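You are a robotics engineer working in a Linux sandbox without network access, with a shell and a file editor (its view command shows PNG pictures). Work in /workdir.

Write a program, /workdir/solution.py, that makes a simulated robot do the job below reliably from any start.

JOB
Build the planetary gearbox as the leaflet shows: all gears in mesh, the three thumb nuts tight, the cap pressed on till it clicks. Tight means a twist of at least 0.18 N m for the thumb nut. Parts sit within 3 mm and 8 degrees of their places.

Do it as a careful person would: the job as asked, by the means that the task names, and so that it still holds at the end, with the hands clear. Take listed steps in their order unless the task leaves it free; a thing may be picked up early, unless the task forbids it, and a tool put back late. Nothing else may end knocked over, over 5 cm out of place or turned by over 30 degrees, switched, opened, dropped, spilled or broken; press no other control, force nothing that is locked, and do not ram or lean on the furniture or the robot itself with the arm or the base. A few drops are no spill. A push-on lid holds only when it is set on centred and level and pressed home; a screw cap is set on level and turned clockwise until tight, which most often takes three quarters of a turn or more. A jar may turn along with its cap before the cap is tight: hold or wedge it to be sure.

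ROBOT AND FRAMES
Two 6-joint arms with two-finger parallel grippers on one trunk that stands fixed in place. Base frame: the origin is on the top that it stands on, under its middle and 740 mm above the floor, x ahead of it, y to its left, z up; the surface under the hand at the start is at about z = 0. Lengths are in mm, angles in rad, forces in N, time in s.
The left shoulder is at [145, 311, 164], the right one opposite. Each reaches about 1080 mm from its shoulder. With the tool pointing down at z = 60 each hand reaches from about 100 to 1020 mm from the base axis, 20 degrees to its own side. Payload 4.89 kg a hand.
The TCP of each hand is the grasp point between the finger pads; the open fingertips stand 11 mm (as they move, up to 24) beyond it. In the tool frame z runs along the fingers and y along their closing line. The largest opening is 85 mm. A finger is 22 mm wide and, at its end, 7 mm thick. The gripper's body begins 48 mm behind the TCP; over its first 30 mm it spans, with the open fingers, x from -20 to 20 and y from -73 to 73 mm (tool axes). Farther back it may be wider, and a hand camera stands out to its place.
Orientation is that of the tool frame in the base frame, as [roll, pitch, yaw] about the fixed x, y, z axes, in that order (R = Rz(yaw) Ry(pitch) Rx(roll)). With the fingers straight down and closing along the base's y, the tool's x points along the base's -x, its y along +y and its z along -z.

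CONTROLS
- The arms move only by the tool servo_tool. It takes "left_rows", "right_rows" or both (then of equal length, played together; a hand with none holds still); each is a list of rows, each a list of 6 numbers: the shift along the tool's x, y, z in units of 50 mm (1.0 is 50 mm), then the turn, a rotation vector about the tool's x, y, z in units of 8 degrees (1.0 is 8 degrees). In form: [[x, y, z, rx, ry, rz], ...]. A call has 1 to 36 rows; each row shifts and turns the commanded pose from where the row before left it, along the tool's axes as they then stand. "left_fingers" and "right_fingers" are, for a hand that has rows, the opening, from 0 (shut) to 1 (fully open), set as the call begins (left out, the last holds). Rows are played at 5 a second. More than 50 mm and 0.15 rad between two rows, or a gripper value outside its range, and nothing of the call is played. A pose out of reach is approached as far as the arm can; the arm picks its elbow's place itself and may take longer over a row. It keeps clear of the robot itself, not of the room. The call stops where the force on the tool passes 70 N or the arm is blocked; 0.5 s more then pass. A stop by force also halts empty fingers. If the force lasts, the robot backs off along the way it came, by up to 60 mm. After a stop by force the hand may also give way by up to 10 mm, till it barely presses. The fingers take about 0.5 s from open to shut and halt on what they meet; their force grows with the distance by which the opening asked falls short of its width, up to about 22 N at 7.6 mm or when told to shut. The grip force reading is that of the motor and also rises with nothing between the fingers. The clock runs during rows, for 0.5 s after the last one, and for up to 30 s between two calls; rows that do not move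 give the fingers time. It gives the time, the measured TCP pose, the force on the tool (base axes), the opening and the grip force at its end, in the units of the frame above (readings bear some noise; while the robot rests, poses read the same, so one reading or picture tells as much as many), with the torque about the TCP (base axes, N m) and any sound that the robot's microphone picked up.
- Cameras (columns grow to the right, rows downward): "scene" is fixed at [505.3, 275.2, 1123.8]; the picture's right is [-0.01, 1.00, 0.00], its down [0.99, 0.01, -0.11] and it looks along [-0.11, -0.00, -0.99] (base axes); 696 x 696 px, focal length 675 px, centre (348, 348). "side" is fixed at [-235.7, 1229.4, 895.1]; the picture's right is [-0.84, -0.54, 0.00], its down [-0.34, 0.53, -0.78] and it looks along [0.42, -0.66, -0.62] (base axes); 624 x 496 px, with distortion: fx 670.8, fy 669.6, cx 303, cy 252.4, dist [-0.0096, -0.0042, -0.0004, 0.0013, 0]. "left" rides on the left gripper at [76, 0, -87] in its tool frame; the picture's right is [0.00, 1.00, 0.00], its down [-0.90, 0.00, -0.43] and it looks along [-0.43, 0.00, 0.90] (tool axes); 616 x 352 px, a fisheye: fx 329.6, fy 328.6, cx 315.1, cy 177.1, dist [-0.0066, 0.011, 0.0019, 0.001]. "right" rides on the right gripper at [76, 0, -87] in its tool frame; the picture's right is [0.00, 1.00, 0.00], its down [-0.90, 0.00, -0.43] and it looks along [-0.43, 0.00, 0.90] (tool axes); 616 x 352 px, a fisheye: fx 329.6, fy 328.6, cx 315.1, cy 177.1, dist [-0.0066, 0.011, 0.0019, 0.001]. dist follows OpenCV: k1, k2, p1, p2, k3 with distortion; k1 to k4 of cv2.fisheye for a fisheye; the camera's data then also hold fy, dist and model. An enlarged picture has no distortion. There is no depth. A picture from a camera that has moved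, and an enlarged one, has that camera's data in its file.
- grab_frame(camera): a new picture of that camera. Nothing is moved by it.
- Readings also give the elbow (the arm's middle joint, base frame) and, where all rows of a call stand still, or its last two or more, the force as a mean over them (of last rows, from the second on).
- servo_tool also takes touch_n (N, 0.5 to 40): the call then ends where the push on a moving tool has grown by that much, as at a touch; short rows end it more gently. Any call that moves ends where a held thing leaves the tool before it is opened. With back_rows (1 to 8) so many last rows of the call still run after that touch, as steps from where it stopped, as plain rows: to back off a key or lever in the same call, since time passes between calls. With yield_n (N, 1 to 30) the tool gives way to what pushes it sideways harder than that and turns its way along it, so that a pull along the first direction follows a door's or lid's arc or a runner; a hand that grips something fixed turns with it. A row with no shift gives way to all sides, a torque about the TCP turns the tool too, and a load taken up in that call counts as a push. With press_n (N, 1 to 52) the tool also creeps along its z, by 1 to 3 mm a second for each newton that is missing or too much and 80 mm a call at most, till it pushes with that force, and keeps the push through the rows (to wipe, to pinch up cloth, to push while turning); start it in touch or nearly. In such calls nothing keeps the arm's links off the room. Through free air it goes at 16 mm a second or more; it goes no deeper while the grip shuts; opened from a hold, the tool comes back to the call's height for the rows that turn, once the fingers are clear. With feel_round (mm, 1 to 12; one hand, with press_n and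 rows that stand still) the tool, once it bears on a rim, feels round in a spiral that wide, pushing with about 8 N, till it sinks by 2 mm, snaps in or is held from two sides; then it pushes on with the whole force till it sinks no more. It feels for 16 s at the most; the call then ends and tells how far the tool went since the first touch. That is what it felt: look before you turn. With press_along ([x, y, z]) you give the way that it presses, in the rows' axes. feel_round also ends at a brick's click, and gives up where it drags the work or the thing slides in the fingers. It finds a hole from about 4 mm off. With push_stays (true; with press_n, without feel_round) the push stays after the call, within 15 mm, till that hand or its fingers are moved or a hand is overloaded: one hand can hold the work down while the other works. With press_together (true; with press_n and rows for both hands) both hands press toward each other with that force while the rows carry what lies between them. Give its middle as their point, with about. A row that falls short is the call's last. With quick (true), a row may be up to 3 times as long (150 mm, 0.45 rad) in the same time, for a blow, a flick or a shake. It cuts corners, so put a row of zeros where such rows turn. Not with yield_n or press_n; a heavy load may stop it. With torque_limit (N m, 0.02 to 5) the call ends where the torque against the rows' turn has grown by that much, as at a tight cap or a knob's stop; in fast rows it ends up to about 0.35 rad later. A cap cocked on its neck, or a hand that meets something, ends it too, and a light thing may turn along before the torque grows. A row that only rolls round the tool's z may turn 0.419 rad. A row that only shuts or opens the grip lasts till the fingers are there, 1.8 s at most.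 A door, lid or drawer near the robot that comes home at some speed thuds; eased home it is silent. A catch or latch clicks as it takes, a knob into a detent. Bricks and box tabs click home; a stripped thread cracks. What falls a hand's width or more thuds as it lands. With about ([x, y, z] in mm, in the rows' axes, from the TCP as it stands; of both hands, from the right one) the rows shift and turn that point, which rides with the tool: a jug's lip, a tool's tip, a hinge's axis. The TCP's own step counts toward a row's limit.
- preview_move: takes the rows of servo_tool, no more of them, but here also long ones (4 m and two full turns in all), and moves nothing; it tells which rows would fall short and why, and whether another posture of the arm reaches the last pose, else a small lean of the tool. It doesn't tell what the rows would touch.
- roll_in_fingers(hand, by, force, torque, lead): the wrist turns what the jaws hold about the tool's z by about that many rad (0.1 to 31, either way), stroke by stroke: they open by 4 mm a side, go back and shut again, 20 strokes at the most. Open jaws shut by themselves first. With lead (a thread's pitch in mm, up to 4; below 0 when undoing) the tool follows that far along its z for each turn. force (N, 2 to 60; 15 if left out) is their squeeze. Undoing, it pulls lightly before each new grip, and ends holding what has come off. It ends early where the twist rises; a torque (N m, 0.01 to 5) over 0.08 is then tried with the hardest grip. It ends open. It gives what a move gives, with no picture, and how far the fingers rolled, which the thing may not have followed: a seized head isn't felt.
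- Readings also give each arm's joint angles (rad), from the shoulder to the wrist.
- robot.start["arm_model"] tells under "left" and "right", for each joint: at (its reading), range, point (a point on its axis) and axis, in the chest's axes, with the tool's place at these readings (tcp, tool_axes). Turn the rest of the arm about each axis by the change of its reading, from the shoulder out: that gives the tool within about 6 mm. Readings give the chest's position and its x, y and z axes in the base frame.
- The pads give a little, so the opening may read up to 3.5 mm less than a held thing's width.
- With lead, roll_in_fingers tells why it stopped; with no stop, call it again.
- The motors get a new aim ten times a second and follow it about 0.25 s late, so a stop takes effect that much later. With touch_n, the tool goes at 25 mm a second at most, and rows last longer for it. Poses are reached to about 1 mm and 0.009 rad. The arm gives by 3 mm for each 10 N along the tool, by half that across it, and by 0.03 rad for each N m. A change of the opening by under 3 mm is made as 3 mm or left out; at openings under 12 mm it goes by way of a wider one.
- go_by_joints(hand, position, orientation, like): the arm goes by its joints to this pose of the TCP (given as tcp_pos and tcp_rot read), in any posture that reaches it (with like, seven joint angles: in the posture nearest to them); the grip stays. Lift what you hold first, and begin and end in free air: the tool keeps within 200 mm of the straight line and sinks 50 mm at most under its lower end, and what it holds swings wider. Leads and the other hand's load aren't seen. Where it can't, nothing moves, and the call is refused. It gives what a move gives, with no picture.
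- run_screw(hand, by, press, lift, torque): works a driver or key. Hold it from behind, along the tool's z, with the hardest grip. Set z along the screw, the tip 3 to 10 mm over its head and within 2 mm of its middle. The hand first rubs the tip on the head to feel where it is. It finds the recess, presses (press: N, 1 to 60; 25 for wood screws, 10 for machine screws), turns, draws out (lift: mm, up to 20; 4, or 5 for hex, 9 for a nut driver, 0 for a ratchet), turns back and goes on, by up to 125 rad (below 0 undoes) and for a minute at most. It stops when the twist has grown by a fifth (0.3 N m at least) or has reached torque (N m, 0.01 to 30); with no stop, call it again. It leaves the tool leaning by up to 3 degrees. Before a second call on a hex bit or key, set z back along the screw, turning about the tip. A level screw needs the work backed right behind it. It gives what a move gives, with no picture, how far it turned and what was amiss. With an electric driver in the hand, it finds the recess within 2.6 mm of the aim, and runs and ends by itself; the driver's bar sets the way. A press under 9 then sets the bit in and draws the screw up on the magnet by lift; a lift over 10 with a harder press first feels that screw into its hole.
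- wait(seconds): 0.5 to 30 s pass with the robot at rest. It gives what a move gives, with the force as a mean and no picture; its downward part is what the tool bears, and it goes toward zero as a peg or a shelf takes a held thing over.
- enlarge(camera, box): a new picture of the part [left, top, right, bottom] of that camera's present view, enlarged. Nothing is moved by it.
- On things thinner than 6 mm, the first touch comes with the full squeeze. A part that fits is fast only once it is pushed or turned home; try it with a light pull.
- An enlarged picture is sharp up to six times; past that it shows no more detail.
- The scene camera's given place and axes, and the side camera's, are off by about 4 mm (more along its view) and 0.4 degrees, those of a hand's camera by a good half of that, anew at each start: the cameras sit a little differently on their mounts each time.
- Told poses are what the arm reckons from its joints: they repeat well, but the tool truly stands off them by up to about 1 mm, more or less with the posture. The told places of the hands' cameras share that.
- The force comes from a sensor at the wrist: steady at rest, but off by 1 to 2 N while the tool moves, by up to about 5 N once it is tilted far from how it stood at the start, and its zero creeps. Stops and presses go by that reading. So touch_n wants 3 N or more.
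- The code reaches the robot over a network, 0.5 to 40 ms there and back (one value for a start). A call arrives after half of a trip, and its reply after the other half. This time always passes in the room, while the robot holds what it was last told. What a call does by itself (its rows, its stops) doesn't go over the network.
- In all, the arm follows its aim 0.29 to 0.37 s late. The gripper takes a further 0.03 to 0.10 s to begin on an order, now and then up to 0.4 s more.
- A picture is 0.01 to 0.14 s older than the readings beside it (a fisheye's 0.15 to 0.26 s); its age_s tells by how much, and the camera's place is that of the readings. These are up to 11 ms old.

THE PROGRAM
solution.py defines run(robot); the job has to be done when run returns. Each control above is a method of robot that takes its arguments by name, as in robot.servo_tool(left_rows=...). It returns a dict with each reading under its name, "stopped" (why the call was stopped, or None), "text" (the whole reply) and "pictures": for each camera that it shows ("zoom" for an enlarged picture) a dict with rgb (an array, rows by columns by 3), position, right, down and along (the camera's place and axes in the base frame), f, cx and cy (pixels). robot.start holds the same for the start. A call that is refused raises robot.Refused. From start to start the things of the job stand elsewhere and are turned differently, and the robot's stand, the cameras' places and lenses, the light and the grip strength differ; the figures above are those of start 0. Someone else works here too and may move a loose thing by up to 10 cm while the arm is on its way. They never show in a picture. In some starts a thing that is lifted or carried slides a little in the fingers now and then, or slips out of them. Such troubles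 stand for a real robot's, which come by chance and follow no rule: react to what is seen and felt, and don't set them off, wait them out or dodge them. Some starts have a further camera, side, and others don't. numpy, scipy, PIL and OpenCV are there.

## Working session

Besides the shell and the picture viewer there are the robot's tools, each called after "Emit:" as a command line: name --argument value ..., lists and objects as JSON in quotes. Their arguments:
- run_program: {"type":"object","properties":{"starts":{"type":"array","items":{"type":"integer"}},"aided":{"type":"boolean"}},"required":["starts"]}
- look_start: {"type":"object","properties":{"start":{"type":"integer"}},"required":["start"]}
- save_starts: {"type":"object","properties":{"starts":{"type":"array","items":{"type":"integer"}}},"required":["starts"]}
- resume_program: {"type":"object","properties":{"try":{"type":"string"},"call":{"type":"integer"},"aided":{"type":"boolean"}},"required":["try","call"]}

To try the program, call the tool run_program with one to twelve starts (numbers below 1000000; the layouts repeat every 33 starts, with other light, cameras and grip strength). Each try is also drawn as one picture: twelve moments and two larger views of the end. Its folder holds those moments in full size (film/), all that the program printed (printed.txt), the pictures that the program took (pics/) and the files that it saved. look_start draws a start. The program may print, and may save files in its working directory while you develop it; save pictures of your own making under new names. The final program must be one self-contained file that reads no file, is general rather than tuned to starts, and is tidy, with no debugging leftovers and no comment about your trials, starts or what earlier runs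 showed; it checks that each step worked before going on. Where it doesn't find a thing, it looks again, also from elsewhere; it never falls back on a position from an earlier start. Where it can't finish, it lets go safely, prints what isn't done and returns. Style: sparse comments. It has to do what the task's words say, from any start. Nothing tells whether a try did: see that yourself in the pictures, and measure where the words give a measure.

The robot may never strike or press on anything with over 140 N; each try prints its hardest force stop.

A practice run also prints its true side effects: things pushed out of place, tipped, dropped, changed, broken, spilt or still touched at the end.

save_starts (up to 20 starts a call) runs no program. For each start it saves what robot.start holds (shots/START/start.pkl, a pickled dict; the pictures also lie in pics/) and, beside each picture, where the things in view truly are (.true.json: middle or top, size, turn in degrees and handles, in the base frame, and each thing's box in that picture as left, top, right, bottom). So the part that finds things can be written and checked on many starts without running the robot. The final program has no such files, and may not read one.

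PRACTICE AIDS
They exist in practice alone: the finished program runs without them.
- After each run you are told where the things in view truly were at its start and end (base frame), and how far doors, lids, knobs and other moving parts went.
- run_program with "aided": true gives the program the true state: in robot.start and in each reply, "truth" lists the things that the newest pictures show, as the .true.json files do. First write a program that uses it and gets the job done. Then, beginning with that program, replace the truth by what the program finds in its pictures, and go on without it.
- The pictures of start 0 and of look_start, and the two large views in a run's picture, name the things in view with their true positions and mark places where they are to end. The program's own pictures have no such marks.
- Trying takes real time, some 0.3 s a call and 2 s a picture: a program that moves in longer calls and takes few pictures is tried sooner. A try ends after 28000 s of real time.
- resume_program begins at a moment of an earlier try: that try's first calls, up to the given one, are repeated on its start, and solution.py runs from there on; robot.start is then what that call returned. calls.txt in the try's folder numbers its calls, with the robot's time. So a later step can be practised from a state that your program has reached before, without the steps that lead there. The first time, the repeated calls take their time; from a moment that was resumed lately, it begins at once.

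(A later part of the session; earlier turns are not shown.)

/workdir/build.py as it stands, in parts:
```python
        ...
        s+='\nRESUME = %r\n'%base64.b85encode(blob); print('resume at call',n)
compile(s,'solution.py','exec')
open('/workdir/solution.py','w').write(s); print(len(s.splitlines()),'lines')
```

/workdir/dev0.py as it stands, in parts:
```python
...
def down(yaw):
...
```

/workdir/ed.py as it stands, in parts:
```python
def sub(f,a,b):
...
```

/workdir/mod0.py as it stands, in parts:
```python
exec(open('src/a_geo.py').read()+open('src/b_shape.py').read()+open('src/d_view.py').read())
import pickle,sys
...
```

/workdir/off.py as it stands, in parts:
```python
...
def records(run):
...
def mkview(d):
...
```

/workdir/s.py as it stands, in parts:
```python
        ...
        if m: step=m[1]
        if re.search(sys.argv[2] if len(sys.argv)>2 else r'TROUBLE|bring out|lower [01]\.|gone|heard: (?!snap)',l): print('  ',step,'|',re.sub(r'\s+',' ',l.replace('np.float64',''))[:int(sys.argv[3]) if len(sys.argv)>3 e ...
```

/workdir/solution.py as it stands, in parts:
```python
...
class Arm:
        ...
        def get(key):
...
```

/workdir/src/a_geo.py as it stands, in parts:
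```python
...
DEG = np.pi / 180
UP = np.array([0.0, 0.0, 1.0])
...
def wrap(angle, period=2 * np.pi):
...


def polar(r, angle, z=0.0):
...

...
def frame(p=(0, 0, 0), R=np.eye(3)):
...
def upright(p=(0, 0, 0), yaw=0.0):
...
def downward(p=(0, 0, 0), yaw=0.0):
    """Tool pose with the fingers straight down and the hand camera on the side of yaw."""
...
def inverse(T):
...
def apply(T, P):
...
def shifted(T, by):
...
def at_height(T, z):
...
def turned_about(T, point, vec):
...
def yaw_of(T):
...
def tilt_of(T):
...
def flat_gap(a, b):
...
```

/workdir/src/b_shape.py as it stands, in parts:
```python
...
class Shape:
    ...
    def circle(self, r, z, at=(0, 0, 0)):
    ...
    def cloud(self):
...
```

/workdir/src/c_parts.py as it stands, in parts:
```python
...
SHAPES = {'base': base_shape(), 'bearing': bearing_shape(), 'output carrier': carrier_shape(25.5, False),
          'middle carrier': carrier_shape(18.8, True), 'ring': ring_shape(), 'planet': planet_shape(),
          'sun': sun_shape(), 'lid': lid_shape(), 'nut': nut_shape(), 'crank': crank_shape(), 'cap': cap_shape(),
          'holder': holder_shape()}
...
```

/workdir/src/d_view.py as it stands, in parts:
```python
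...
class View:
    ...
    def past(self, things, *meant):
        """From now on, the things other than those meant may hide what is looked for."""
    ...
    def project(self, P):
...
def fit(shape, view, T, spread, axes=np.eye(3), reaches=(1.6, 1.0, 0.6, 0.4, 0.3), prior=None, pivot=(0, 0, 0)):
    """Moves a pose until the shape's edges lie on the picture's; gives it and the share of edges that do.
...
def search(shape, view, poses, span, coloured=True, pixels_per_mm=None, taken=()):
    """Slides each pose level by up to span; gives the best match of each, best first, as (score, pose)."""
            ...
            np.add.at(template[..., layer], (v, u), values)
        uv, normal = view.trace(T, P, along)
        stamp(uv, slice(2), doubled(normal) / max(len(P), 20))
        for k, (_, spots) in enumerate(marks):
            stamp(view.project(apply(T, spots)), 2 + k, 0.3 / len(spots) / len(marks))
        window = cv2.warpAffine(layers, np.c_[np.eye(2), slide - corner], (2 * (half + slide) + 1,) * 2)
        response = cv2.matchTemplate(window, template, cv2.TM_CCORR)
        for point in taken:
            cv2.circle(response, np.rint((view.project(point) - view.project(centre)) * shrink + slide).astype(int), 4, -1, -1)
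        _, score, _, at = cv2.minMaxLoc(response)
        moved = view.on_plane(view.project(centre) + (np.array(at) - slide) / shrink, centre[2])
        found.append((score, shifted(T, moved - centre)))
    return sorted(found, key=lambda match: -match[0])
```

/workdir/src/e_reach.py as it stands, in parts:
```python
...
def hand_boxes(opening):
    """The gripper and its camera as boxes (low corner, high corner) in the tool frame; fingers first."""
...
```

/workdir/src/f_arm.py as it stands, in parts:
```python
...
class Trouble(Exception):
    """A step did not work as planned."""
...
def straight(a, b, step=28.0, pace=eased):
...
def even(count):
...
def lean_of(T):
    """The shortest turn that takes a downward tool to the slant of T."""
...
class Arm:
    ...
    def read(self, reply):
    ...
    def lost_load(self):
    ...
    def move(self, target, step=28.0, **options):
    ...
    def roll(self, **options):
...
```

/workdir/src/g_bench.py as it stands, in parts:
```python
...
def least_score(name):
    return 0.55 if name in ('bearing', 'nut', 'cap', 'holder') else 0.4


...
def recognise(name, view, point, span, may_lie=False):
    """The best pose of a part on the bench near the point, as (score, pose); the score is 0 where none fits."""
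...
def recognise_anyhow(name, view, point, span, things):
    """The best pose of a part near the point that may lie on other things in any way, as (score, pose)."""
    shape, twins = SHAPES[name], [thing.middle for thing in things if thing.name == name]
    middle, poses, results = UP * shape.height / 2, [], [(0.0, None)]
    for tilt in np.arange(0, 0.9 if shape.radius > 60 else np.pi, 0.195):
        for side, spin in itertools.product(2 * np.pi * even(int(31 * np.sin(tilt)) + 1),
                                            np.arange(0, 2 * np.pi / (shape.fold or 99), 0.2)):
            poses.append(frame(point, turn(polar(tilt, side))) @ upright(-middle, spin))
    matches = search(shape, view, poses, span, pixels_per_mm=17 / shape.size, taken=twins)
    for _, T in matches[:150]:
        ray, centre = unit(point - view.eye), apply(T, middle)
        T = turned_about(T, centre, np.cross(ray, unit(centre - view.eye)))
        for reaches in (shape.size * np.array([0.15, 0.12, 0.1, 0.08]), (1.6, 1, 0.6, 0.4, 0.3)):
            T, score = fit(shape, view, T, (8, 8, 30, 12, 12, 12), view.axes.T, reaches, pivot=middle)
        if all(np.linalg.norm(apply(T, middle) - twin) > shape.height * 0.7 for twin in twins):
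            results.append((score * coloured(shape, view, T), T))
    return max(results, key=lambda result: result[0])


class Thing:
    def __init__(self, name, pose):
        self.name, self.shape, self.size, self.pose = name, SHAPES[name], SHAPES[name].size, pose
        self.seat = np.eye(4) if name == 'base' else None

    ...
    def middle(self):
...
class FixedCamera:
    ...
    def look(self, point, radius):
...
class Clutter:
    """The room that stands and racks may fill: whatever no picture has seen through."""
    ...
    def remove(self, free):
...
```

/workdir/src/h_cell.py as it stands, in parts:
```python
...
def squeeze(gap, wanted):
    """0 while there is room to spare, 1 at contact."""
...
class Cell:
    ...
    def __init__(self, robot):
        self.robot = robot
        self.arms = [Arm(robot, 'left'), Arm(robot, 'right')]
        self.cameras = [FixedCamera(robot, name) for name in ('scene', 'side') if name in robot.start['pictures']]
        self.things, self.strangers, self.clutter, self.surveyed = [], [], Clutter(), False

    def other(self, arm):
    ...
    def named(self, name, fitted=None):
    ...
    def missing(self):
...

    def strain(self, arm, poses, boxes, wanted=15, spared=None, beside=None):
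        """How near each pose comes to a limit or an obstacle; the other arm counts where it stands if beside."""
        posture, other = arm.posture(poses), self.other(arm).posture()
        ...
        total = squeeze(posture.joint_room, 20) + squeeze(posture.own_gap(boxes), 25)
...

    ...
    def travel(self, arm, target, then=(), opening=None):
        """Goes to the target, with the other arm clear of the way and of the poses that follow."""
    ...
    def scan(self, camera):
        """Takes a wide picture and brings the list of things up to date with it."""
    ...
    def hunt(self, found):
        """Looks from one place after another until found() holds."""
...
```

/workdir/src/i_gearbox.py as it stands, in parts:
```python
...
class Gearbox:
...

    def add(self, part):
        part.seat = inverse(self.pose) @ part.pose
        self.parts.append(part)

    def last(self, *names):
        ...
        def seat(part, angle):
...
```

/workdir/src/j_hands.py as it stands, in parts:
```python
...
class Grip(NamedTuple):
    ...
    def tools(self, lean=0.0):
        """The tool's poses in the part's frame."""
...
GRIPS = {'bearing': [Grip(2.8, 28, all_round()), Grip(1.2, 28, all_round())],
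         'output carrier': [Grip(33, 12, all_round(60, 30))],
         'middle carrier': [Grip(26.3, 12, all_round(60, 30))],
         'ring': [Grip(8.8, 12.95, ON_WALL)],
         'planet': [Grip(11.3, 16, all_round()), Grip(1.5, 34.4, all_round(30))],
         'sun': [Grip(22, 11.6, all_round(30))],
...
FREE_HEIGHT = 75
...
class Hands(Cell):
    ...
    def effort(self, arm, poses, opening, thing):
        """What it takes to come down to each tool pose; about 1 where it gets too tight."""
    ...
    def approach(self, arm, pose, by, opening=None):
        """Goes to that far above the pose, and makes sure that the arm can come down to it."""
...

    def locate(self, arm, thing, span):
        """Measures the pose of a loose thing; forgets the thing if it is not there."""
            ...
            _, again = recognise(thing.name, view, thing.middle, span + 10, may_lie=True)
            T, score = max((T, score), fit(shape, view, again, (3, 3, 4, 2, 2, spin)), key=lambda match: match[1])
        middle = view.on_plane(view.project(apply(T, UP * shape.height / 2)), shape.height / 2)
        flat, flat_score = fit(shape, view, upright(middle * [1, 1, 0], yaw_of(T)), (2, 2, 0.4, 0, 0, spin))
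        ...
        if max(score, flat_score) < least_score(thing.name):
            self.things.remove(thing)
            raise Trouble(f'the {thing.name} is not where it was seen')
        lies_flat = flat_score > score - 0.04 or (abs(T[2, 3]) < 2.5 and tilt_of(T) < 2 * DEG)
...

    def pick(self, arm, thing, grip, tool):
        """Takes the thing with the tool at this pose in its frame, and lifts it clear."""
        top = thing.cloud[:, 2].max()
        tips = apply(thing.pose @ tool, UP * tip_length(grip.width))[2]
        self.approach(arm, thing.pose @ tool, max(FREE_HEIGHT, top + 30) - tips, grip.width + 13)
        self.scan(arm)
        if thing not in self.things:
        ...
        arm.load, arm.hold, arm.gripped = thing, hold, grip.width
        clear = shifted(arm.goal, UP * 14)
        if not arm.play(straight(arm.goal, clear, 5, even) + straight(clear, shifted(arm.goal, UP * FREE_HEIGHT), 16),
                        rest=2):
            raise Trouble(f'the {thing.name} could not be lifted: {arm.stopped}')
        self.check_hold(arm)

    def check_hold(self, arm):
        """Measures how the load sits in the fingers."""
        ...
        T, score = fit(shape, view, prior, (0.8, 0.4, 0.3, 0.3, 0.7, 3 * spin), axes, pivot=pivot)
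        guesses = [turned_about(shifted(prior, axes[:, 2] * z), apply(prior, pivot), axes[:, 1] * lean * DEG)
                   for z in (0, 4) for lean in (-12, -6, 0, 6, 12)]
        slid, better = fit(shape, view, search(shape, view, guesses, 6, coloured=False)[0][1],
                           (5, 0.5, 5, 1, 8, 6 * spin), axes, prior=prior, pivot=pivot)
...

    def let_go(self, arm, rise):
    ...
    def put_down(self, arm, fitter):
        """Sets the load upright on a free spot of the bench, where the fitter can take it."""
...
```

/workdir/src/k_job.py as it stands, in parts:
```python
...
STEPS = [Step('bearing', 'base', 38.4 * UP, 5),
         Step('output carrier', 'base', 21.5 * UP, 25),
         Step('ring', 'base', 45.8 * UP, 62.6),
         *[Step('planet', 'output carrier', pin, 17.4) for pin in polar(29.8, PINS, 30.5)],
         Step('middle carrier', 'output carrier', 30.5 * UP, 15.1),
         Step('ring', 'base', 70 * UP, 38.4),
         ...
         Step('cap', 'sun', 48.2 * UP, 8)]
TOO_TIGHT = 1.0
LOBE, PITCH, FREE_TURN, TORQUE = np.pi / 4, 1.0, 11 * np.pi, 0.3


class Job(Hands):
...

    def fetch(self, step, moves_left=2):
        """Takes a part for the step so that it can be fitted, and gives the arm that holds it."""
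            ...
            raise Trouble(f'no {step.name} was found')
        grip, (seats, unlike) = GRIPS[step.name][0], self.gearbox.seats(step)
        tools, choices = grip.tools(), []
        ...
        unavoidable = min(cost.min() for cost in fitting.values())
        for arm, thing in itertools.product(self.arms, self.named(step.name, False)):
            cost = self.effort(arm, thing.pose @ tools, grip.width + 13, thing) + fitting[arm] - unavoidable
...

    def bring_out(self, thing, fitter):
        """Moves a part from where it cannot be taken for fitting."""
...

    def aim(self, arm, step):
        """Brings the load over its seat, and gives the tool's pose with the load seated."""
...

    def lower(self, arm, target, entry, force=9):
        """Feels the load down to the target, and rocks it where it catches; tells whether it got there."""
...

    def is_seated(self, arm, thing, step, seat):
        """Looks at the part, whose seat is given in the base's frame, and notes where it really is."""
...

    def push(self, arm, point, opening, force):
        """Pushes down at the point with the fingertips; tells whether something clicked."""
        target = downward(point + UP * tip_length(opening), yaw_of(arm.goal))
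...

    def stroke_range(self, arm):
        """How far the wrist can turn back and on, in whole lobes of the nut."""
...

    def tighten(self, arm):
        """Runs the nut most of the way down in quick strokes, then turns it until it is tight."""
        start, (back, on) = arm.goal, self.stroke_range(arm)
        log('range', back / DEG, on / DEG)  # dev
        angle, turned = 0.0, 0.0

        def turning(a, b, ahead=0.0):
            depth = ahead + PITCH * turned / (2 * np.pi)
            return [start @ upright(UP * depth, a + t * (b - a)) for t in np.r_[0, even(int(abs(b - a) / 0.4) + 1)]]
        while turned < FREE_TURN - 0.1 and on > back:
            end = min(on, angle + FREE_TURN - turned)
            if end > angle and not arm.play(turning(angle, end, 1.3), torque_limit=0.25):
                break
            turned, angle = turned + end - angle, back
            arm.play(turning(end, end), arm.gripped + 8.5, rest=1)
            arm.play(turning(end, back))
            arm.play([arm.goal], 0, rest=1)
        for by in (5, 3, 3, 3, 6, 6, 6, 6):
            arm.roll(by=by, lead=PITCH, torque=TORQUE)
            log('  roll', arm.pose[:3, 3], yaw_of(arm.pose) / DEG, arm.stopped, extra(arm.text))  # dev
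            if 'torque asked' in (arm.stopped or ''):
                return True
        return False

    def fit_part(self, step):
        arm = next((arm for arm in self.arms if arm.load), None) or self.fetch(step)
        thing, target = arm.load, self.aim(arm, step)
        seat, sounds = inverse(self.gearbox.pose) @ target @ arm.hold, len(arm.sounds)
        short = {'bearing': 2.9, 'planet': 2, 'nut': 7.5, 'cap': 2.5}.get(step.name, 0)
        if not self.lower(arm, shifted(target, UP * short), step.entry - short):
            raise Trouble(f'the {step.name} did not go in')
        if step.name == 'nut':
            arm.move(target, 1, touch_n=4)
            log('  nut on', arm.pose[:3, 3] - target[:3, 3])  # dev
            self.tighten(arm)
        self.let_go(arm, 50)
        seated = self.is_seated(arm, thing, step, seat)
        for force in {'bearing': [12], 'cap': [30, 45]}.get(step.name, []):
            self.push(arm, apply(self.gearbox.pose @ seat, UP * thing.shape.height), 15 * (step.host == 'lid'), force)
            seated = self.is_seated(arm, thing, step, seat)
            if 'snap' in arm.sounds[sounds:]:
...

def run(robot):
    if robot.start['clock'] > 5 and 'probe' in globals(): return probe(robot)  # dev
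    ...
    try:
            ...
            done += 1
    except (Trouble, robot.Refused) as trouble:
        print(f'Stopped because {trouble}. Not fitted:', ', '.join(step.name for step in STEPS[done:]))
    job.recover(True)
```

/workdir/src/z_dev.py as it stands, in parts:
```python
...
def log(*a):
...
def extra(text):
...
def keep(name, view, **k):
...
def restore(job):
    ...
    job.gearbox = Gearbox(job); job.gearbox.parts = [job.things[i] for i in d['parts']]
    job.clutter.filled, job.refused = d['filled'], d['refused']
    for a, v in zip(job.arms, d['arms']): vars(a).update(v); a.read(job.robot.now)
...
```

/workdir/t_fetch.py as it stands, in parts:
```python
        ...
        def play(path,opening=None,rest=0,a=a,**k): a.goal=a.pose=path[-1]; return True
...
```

View /workdir/view/m.png

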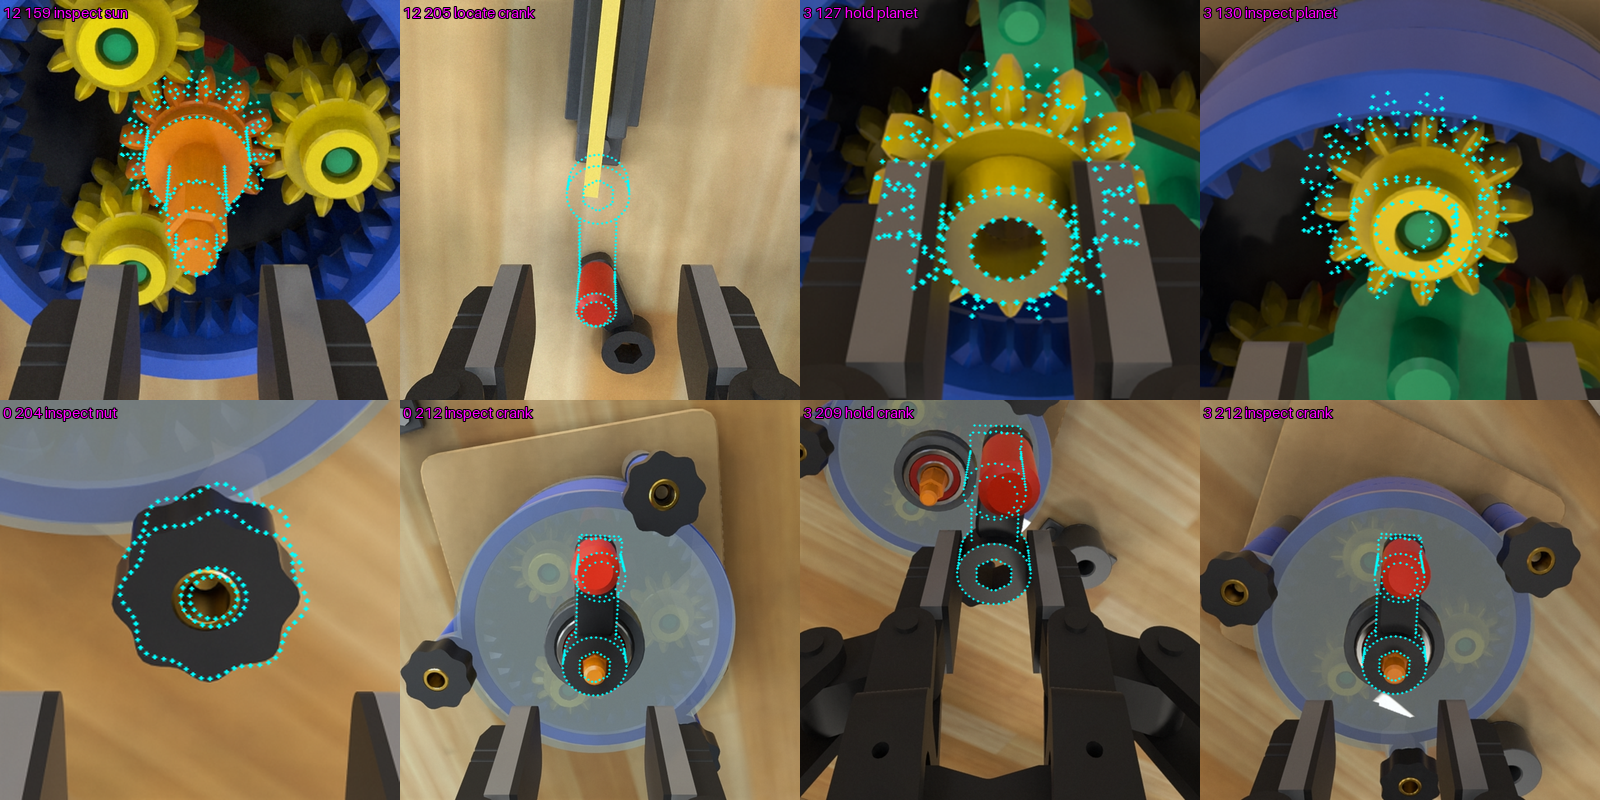

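```bash
cd /workdir && cat > t.py <<'E'
from ed import sub
sub('d_','''    return sorted(found, key=lambda match: -match[0])
''','''    return sorted(found, key=lambda match: -match[0])


def nearby_turns(shape, most):
    """Turns of a part about its axis, close enough together for a search."""
    count = int(min(most, np.pi / (shape.fold or 99)) * 3 * np.sqrt(shape.radius) + 0.5)
    return [upright(yaw=k / 3 / np.sqrt(shape.radius)) for k in range(-count, count + 1)]


def match(shape, view, poses, span):
    """The pose near one of those given that fits best, and its score."""
    spin = 4 * bool(shape.fold or tilt_of(poses[0]) > 0.3)
    found = search(shape, view, [T @ turned for T in poses for turned in nearby_turns(shape, 0.4)], span)
    return max((fit(shape, view, T, (3, 3, 5, 3, 3, spin), reaches=(2, 1.6, 1, 0.6, 0.4, 0.3)) for _, T in found[:4]),
               key=lambda result: result[1])
''')
sub('d_','''            cv2.circle(response, np.rint((view.project(point) - view.project(centre)) * shrink + slide).astype(int), 4, -1, -1)
''','''            spot = (view.project(point) - view.project(centre)) * shrink + slide
            cv2.circle(response, np.rint(spot).astype(int), 4, -1, cv2.FILLED)
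''')
s=open('src/d_view.py').read().replace('key=lambda match: -match[0]','key=lambda result: -result[0]'); open('src/d_view.py','w').write(s)
for f in ('i_gearbox','j_hands','k_job'):
    s=open(f'src/{f}.py').read().replace('key=lambda match: match[1]','key=lambda result: result[1]'); open(f'src/{f}.py','w').write(s)
sub('g_',"else 0.4\n","else 0.45\n")
sub('h_','''                self.things.remove(thing)
        for point''','''                self.lose(thing)
        for point''')
sub('h_','''    def strain(''','''    def lose(self, thing):
        self.things.remove(thing)
        self.last_seen[thing.name] = thing.middle

    def strain(''')
sub('h_','''        self.things, self.strangers, self.clutter, self.surveyed = [], [], Clutter(), False
''','''        self.things, self.strangers, self.last_seen = [], [], {}
        self.clutter, self.surveyed = Clutter(), False
''')
s=open('src/j_hands.py').read()
a=s.index('    def locate('); b=s.index('        middle = view.on_plane')
s=s[:a]+'''    def hover(self, point, height, unlike=()):
        """Brings an open hand over the point to look at it, from none of the sides given; gives its arm."""
        yaws = np.arange(12) * 30 * DEG
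        poses = np.array([downward((*point[:2], height), yaw) for yaw in yaws])
        cost = np.array([self.effort(arm, poses, 85, None) + np.linalg.norm(poses - arm.goal, axis=(1, 2)) / 2000
                         + sum(squeeze(abs(wrap(yaws - yaw)), 2.5) for yaw in unlike) for arm in self.arms])
        which, best = np.unravel_index(cost.argmin(), cost.shape)
        self.approach(self.arms[which], poses[best], 0, 85)
        return self.arms[which]

    def rummage(self, name, point):
        """Looks from three sides for a part near the point that may lie on other things."""
        sides = []
        top = max([thing.cloud[:, 2].max() for thing in self.things if thing.name != 'base'
                   and flat_gap(thing.place, point) < thing.size + 60] + [45])
        while len(sides) < 3 and name in self.missing():
            arm = self.hover(point, 300 + top, sides)
            sides.append(yaw_of(arm.goal))
            view = arm.look(np.r_[point[:2], 0.6 * top], 85 + SHAPES[name].size)
            score, pose = recognise_anyhow(name, view, np.r_[point[:2], 0.6 * top], 90, self.things)
            log('rummage', keep('rummage', view, kind=name, pose=pose, point=np.r_[point[:2], 0.6 * top], things=[(t.name, t.pose) for t in self.things]), name, score, pose[:3, 3], tilt_of(pose) / DEG)  # dev
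            if score > least_score(name):
                self.things.append(Thing(name, pose))

    def locate(self, arm, thing, span):
        """Measures the pose of a loose thing; forgets the thing if it is not there."""
        view = arm.look(thing.middle, thing.size + span).past(self.things, thing)
        shape, spin = thing.shape, 4 * bool(thing.shape.fold)
        T, score = match(shape, view, [thing.pose], span)
        if score < 0.6:
            _, again = recognise(thing.name, view, thing.middle, span + 10, may_lie=True)
            T, score = max((T, score), match(shape, view, [again], 4), key=lambda result: result[1])
'''+s[b:]
open('src/j_hands.py','w').write(s)
sub('g_','[(0.0, None)]','[(0.0, frame(point))]')
sub('j_','''            self.things.remove(thing)
            raise Trouble(f'the {thing.name} is not where''','''            self.lose(thing)
            raise Trouble(f'the {thing.name} is not where''')
sub('j_','''    def pick(self, arm, thing, grip, tool):
        """Takes the thing with the tool at this pose in its frame, and lifts it clear."""''','''    def grasp(self, arm, thing, grip, tool):
        """Shuts the fingers on the thing, with the tool at this pose in its frame."""''')
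sub('j_','''        clear = shifted(arm.goal, UP * 14)
        if not arm.play(straight(arm.goal, clear, 5, even) + straight(clear, shifted(arm.goal, UP * FREE_HEIGHT), 16),
                        rest=2):
''','''
    def pick(self, arm, thing, grip, tool):
        self.grasp(arm, thing, grip, tool)
        free, high = shifted(arm.goal, UP * 14), shifted(arm.goal, UP * FREE_HEIGHT)
        if not arm.play(straight(arm.goal, free, 5, even) + straight(free, high, 16), rest=2):
''')
sub('j_','''        guesses = [turned_about(shifted(prior, axes[:, 2] * z), apply(prior, pivot), axes[:, 1] * lean * DEG)
                   for z in (0, 4) for lean in (-12, -6, 0, 6, 12)]
''','''        guesses = [turned_about(shifted(prior, axes[:, 2] * z), apply(prior, pivot), axes[:, 1] * lean * DEG) @ turned
                   for z in (0, 4) for lean in (-12, -6, 0, 6, 12) for turned in nearby_turns(shape, 0.12)]
''')
s=open('src/k_job.py').read()
a=s.index('    def fetch('); b=s.index('        grip, (seats')
s=s[:a]+'''    def find(self, name):
        """Makes sure that all parts of this name are known, and gives the loose ones that are to be taken first."""
        for camera in self.cameras:
            if name in self.missing():
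                self.scan(camera)
        if name in self.last_seen:
            centre, last = self.gearbox.pose[:3, 3], self.last_seen[name]
            for point in [centre] * (flat_gap(last, centre) < 150) + [last] * (flat_gap(last, centre) > 40):
                self.rummage(name, point)
        self.hunt(lambda: name not in self.missing())
        if name in self.missing():
            raise Hopeless(f'a {name} was not found')
        loose = self.named(name, False)
        return [thing for thing in loose if flat_gap(thing.middle, self.gearbox.pose[:3, 3]) < 90] or loose

    def fetch(self, step, moves_left=2):
        """Takes a part for the step so that it can be fitted, and gives the arm that holds it."""
        loose = self.find(step.name)
'''+s[b:]
s=s.replace('itertools.product(self.arms, self.named(step.name, False))','itertools.product(self.arms, loose)')
a=s.index('    def is_seated('); b=s.index('    def push(')
s=s[:a]+'''    def inspect(self, arm, thing, step):
        """Looks at a part that has been let go of, and gives how far it stands above its seat."""
        within = inverse(self.gearbox.pose) @ thing.pose
        view = self.gearbox.locate(arm)
        thing.pose = self.gearbox.pose @ within
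        if thing.size < 50:
            view = arm.look(thing.middle, thing.size + 14)
        seated = at_height(thing.pose, self.gearbox.place_of(step)[2])
        guesses = [shifted(seated, UP * z) for z in np.arange(0, step.entry + 4, 5)]
        T, score = match(thing.shape, view.past(self.things, thing), guesses, 6)
        log('inspect', keep('inspect', view, kind=thing.name, pose=T), thing.name, score, T[:3, 3] - self.gearbox.place_of(step), tilt_of(T) / DEG)  # dev
        if score < 0.38:
            self.lose(thing)
            raise Trouble(f'the {thing.name} is not where it was put')
        thing.pose = T
        return self.gearbox.misfit(thing, step)

'''+s[b:]
s=s.replace('"""Pushes down at the point with the fingertips; tells whether something clicked."""','"""Pushes down at the point with the fingertips."""')
a=s.index('    def tighten('); b=s.index('def run(')
s=s[:a]+'''    def tighten(self, arm):
        """Turns the nut stroke by stroke until it is tight, bearing down so that the base does not turn along."""
        start, (back, on) = arm.goal, self.stroke_range(arm)
        log('range', back / DEG, on / DEG)  # dev
        angle, turned = 0.0, 0.0

        def turning(a, b, rate=0.4, deeper=0.0):
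            return [start @ upright(UP * (PITCH * turned + deeper + PITCH * t * max(b - a, 0)), a + t * (b - a))
                    for t in np.r_[0, even(int(abs(b - a) / rate) + 1)]]
        while turned < FREE_TURN + 4 * np.pi and on > back:
            quick = turned < FREE_TURN - 0.1
            end = min(on, angle + FREE_TURN - turned) if quick else on
            stroke = turning(angle, end, 0.4, 1) if quick else turning(angle, end, 0.12, 3)
            if end > angle and not arm.play(stroke, torque_limit=TORQUE):
                break
            log('  stroke', turned + end - angle, arm.torque)  # dev
            turned, angle = turned + end - angle, back
            arm.play(turning(end, end), arm.gripped + 8.5, rest=1)
            arm.play(turning(end, back))
            arm.play([arm.goal], 0, rest=1)
        log('  stroke end', turned + wrap(yaw_of(start) - yaw_of(arm.pose) - angle - 3) + 3, arm.torque, arm.force, arm.width, arm.stopped)  # dev
        arm.play([shifted(arm.goal, 2 * UP)])
        for _ in range(3):
            arm.roll(by=0.7, torque=0.23)
            log('  roll', arm.pose[:3, 3], yaw_of(arm.pose) / DEG, arm.stopped, extra(arm.text))  # dev
            arm.load.fast = 'torque asked' in (arm.stopped or '')
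            if arm.load.fast:
                break

    def insert(self, step):
        """Sets a part on its seat; gives the arm that hovers over it, and the part."""
        arm = next((arm for arm in self.arms if arm.load), None) or self.fetch(step)
        thing, target = arm.load, self.aim(arm, step)
        arm.sounds, short = '', LET_GO_ABOVE.get(step.name, 0)
        if not self.lower(arm, shifted(target, UP * short), step.entry - short):
            raise Trouble(f'the {step.name} did not go in')
        if step.name == 'nut':
            arm.move(target, 1, touch_n=4)
            log('  nut on', arm.pose[:3, 3] - target[:3, 3])  # dev
            self.tighten(arm)
        self.let_go(arm, 50)
        return arm, thing

    def resume(self, step):
        """Goes on with a part that already stands at its seat, if there is one."""
        for thing in [] if any(arm.load for arm in self.arms) else self.find(step.name):
            misfit = self.gearbox.misfit(thing, step)
            if step.name == 'nut' and misfit < 7.5 and not (thing.fast and misfit < SEATED):
                grip = GRIPS['nut'][0]
                arm, tool = self.easiest_grip(thing, grip, grip.tools())[1:]
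                self.grasp(arm, thing, grip, tool)
                self.tighten(arm)
                self.let_go(arm, 50)
                return arm, thing
            if misfit < SEATED + 2 * (step.name in PRESS):
                return self.hover(thing.place, thing.middle[2] + 100), thing
        return None

    def fit_part(self, step):
        arm, thing = self.resume(step) or self.insert(step)
        misfit = self.inspect(arm, thing, step)
        for force in PRESS.get(step.name, []):
            if not thing.fast and misfit < 6:
                top = self.gearbox.place_of(step) + UP * thing.shape.height
                self.push(arm, top, 15 * (step.host == 'lid'), force)
                thing.fast = 'snap' in arm.sounds
                misfit = self.inspect(arm, thing, step)
        if misfit > SEATED or (step.name in ('nut', 'cap') and not thing.fast):
            raise Trouble(f'the {step.name} is not seated')
        self.gearbox.add(thing, step)

    def recover(self, unload):
        """Lifts the hands clear, and notes a lost load or puts a doubtful one down."""
        for arm in self.arms:
            if arm.goal[2, 3] < 190:
                arm.move(at_height(arm.goal, min(arm.goal[2, 3] + 90, 200)), 9, rest=2)
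            if arm.lost_load():
                self.lose(arm.load)
                arm.load = None
                self.scan(self.hover(arm.pose[:3, 3], 330))
            if arm.load and unload:
                self.put_down(arm, arm)

    def attempt(self, task, *arguments):
        """Does the task, and begins it again after each trouble for as long as that makes sense."""
        mishaps, trouble = 0, None
        while mishaps < 12:
            try:
                if trouble and not isinstance(trouble, NoWay):
                    self.recover(isinstance(trouble, BadHold) or int(mishaps) % 3 == 2)
                return task(*arguments)
            except (Trouble, self.robot.Refused) as error:
                log('TROUBLE', error)  # dev
                trouble = error
                mishaps += 0.25 if isinstance(trouble, NoWay) else 1
        raise Hopeless(trouble)

    def retire(self):
        self.recover(unload=True)
        for arm in self.arms:
            if arm.goal[2, 3] < 250:
                self.travel(arm, at_height(arm.goal, 260))


'''+s[b:]
a=s.index('    except (Trouble, robot.Refused) as trouble:\n        print')
s=s[:a]+'''    except Hopeless as reason:
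        print(f'Stopped because {reason}. Not fitted:', ', '.join(step.name for step in STEPS[done:]))
    try:
        job.attempt(job.retire)
    except Hopeless as reason:
        print(f'The hands are not clear because {reason}.')
'''
s=s.replace('''TOO_TIGHT = 1.0
LOBE, PITCH, FREE_TURN, TORQUE = np.pi / 4, 1.0, 11 * np.pi, 0.3
''','''LET_GO_ABOVE = {'bearing': 2.9, 'planet': 2, 'nut': 7.5, 'cap': 2.5}
PRESS = {'bearing': [12], 'cap': [30, 45]}
TOO_TIGHT, SEATED = 1.0, 2.3
LOBE, PITCH, FREE_TURN, TORQUE = np.pi / 4, 1 / (2 * np.pi), 10.5 * np.pi, 0.3
''')
s=s.replace('''        self.check_hold(arm)
        seats, _''','''        sabotage(self, arm, step)  # dev
        self.check_hold(arm)
        seats, _''')
a=s.index('    def bring_out('); b=s.index('    def aim(')
s=s[:a]+'''    def easiest_grip(self, thing, grip, tools):
        """Which arm takes the thing most easily, and with which of the tool poses, as (effort, arm, pose)."""
        cost = np.array([self.effort(arm, thing.pose @ tools, grip.width + 13, thing) for arm in self.arms])
        which, best = np.unravel_index(cost.argmin(), cost.shape)
        return cost.min(), self.arms[which], tools[best]

    def bring_out(self, thing, fitter):
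        """Takes a part from where or how it cannot be taken for fitting, and stands it on a free spot."""
        choices = []
        for grip, lean in itertools.product(GRIPS[thing.name], np.radians(np.arange(-48, 49, 16))):
            cost, arm, tool = self.easiest_grip(thing, grip, grip.tools(lean))
            choices.append((cost + 0.6 * lean ** 2, arm, grip, tool))
        cost, arm, grip, tool = min(choices, key=lambda choice: choice[0])
        log('bring out', thing.name, arm.name, cost, lean_of(tool) / DEG)  # dev
        if cost > 3 * TOO_TIGHT:
            raise Hopeless(f'a {thing.name} cannot be taken where it lies')
        self.pick(arm, thing, grip, tool)
        self.put_down(arm, fitter)

'''+s[b:]
open('src/k_job.py','w').write(s)
sub('g_',"        self.seat = np.eye(4) if name == 'base' else None","        self.seat, self.fast = np.eye(4) if name == 'base' else None, False")
sub('i_','''    def add(self, part):
        part.seat = inverse(self.pose) @ part.pose
        self.parts.append(part)
''','''    def place_of(self, step):
        return apply(self.last(step.host).pose, step.at)

    def misfit(self, part, step):
        """How far the part is from being seated; the carriers turn freely, so sideways counts less."""
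        off = part.place - self.place_of(step)
        return max(off[2], np.hypot(*off[:2]) / 3, tilt_of(part.pose) * 25)

    def add(self, part, step):
        place = part.place if step.name == 'planet' else self.place_of(step)
        part.pose = upright((*place[:2], self.place_of(step)[2]), yaw_of(part.pose))
        part.seat = inverse(self.pose) @ part.pose
        self.parts.append(part)
''')
open('src/z_dev.py','a').write('''_SAB = {}
def sabotage(job, arm, step):
    if not SABOTAGE: return
    k = [i for i, s in enumerate(STEPS) if s is step][0]
    if not _SAB:
        _SAB['rng'] = np.random.default_rng(int(abs(job.robot.start['left_tcp_pos'][0]) * 10) + SABOTAGE)
        _SAB['first'] = _SAB['rng'].choice([0, 1, 2, 3, 5, 6, 8, 10, 11, 13, 15, 17])
    rng = _SAB['rng']
    if k in _SAB or k < _SAB['first'] or (k > _SAB['first'] and rng.random() < 0.4): _SAB[k] = 0; return
    _SAB[k] = 1
    p = job.gearbox.pose[:3, 3] + polar(85 * np.sqrt(rng.random()), rng.random() * 6.28) - arm.load.middle
    p = p * [1, 1, 0] * (rng.random() > 0.2)
    log('SABOTAGE', p)
    arm.move(shifted(arm.goal, p), 15, rest=1)
    arm.play([arm.goal], arm.gripped + 8, rest=3)
    arm.move(shifted(arm.goal, 25 * UP))
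    arm.play([arm.goal], 0, rest=3)
    raise Trouble('dropped on purpose')
SABOTAGE = 0
''')
s=open('build.py').read().replace("compile(s,","if 'sab' in ' '.join(sys.argv): s=s.replace('SABOTAGE = 0','SABOTAGE = '+[a for a in sys.argv if a.startswith('sab')][0][3:])\ncompile(s,"); open('build.py','w').write(s)
s=open('src/z_dev.py').read().replace("job.clutter.filled, job.refused = d['filled'], d['refused']","job.clutter.filled, job.refused, job.surveyed = d['filled'], d['refused'], True"); open('src/z_dev.py','w').write(s)
E
python3 t.py && python3 build.py && python3 t_fetch.py | sed 's/np.float64//g' | grep -v fetch | paste -sd' ' | cut -c1-1500; cat > t.py <<'E'
from off import *
import collections
D=collections.defaultdict(list)
for run in ('017_start3','017_start0','016_start3','016_start12','017_start26'):
    R=records(run)
    for d in R:
        if d['name']=='gearbox': th=[Thing(*t) for t in d['things']]; G=d['pose']
        if d['name']=='inspect':
            v=mkview(d); B=[t for t in th if t.name=='base'][0].pose
            me=min((t for t in th if t.name==d['kind']),key=lambda t:np.linalg.norm(t.place-d['pose'][:3,3]))
            oth=[Thing(t.name,G@inverse(B)@t.pose) for t in th if t is not me]
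            v.screens.append(functools.partial(boxes_hide, hand_boxes(GRIPS[d['kind']][0].width+6.5)[:-1], inverse(v.tool)))
            v.past(oth); e=[s.entry for s in STEPS if s.name==d['kind']][0]; t0=time.time()
            T,s=match(SHAPES[d['kind']],v,[shifted(d['pose'],UP*z) for z in np.arange(0,e+4,5)],6)
            D[d['kind']].append((s,T[2,3]-G[2,3],tilt_of(T)/DEG,time.time()-t0))
for k,v in D.items():
    v=np.array(v); print(k,'score',v[:,0].min().round(2),'z',np.unique(v[:,1].round(1)),'tilt',v[:,2].max().round(1),'t',v[:,3].mean().round(1))
E
python3 t.py
```

```text
1887 lines
016_start3 12     0 bring out lid left 0.7 [12.42 46.36 -0.  ]    pick route 1.3 13     2 put down lid 0.33 [164.1   77.92  30.06]    route 0.22 53    pick route 0.0 41    3.5 s 016_start10 0     4 bring out bearing left 0.43 [ 0. 48. -0.]    pick route 0.05 15     4 put down bearing 0.22 [160.26  80.92  26.57]    route 0.0 18    pick route 0.0 38    1.5 s 016_start2 0     5 bring out bearing left 0.27 [30.91 -8.28  0.  ]    pick route 0.0 39     6 put down bearing 0.3 [444.76 419.76  28.39]    route 0.0 6    pick route 0.0 7    1.3 s 016_start7 12     7 bring out lid left 0.33 [ 16.   -27.71   0.  ]    pick route 0.0 37     7 put down lid 0.52 [321.5  268.93  31.75]    route 0.0 9    pick route 0.0 42    0.9 s 016_start11 10     8 bring out planet right 0.2 [16.   27.71 -0.  ]    pick route 0.0 53     8 put down planet 0.25 [ 400.   -417.85   26.68]    route 0.0 26    pick route 0.0 11    1.1 s 016_start9 0     9 bring out bearing left 0.3 [32. -0.  0.]    pick route 0.0 42     9 put down bearing 0.27 [425.   307.4   28.39]    route 0.0 37    pick route 0.0 19    1.3 s
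bearing score 0.87 z [ 31.9  32.5  35.6  35.8  37.5  37.6  37.7 101.1 101.9 103.6 103.8 104.  104.1 104.3] tilt 6.2 t 0.0
output carrier score 0.81 z [21.1 21.2 21.5 21.6] tilt 0.6 t 0.6
ring score 0.71 z [45.9 46.1 70.  70.1 70.2 70.3] tilt 0.3 t 1.9
planet score 0.7 z [50.5 51.2 51.3 51.5 51.6 51.7 73.1 75.4 75.5 75.6 75.7 75.8 75.9 76. ] tilt 1.4 t 0.2
middle carrier score 0.77 z [51.7 51.9 52.  52.2] tilt 0.6 t 0.5
sun score 0.55 z [73.8 74.5 74.8 75.2] tilt 1.5 t 0.4
lid score 0.82 z [93.8 94.  94.1] tilt 0.3 t 1.1
nut score 0.87 z [98.2 98.5 98.8 99.  99.1 99.2 99.5] tilt 0.5 t 0.1
crank score 0.72 z [112.7 113.4 114.  114.9] tilt 5.3 t 0.6
cap score 0.84 z [123.9 124.  124.3 124.5 125.4 125.6 125.7] tilt 2.1 t 0.0
```

```bash
cd /workdir && ls && wc -l src/*.py
```

```text
build.py
cal0.py
dev0.py
ed.py
mod0.py
mod1.py
mod2.py
mod3.py
mont.py
mount7.pkl
off.py
ortho.py
pics
probe.py
runs
s.py
shots
solution.py
src
st.py
start0
t.py
t2.py
t_fetch.py
v.py
view
   90 src/a_geo.py
  124 src/b_shape.py
  118 src/c_parts.py
  205 src/d_view.py
   89 src/e_reach.py
  187 src/f_arm.py
  174 src/g_bench.py
  232 src/h_cell.py
  111 src/i_gearbox.py
  197 src/j_hands.py
  294 src/k_job.py
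   66 src/z_dev.py
 1887 total
```

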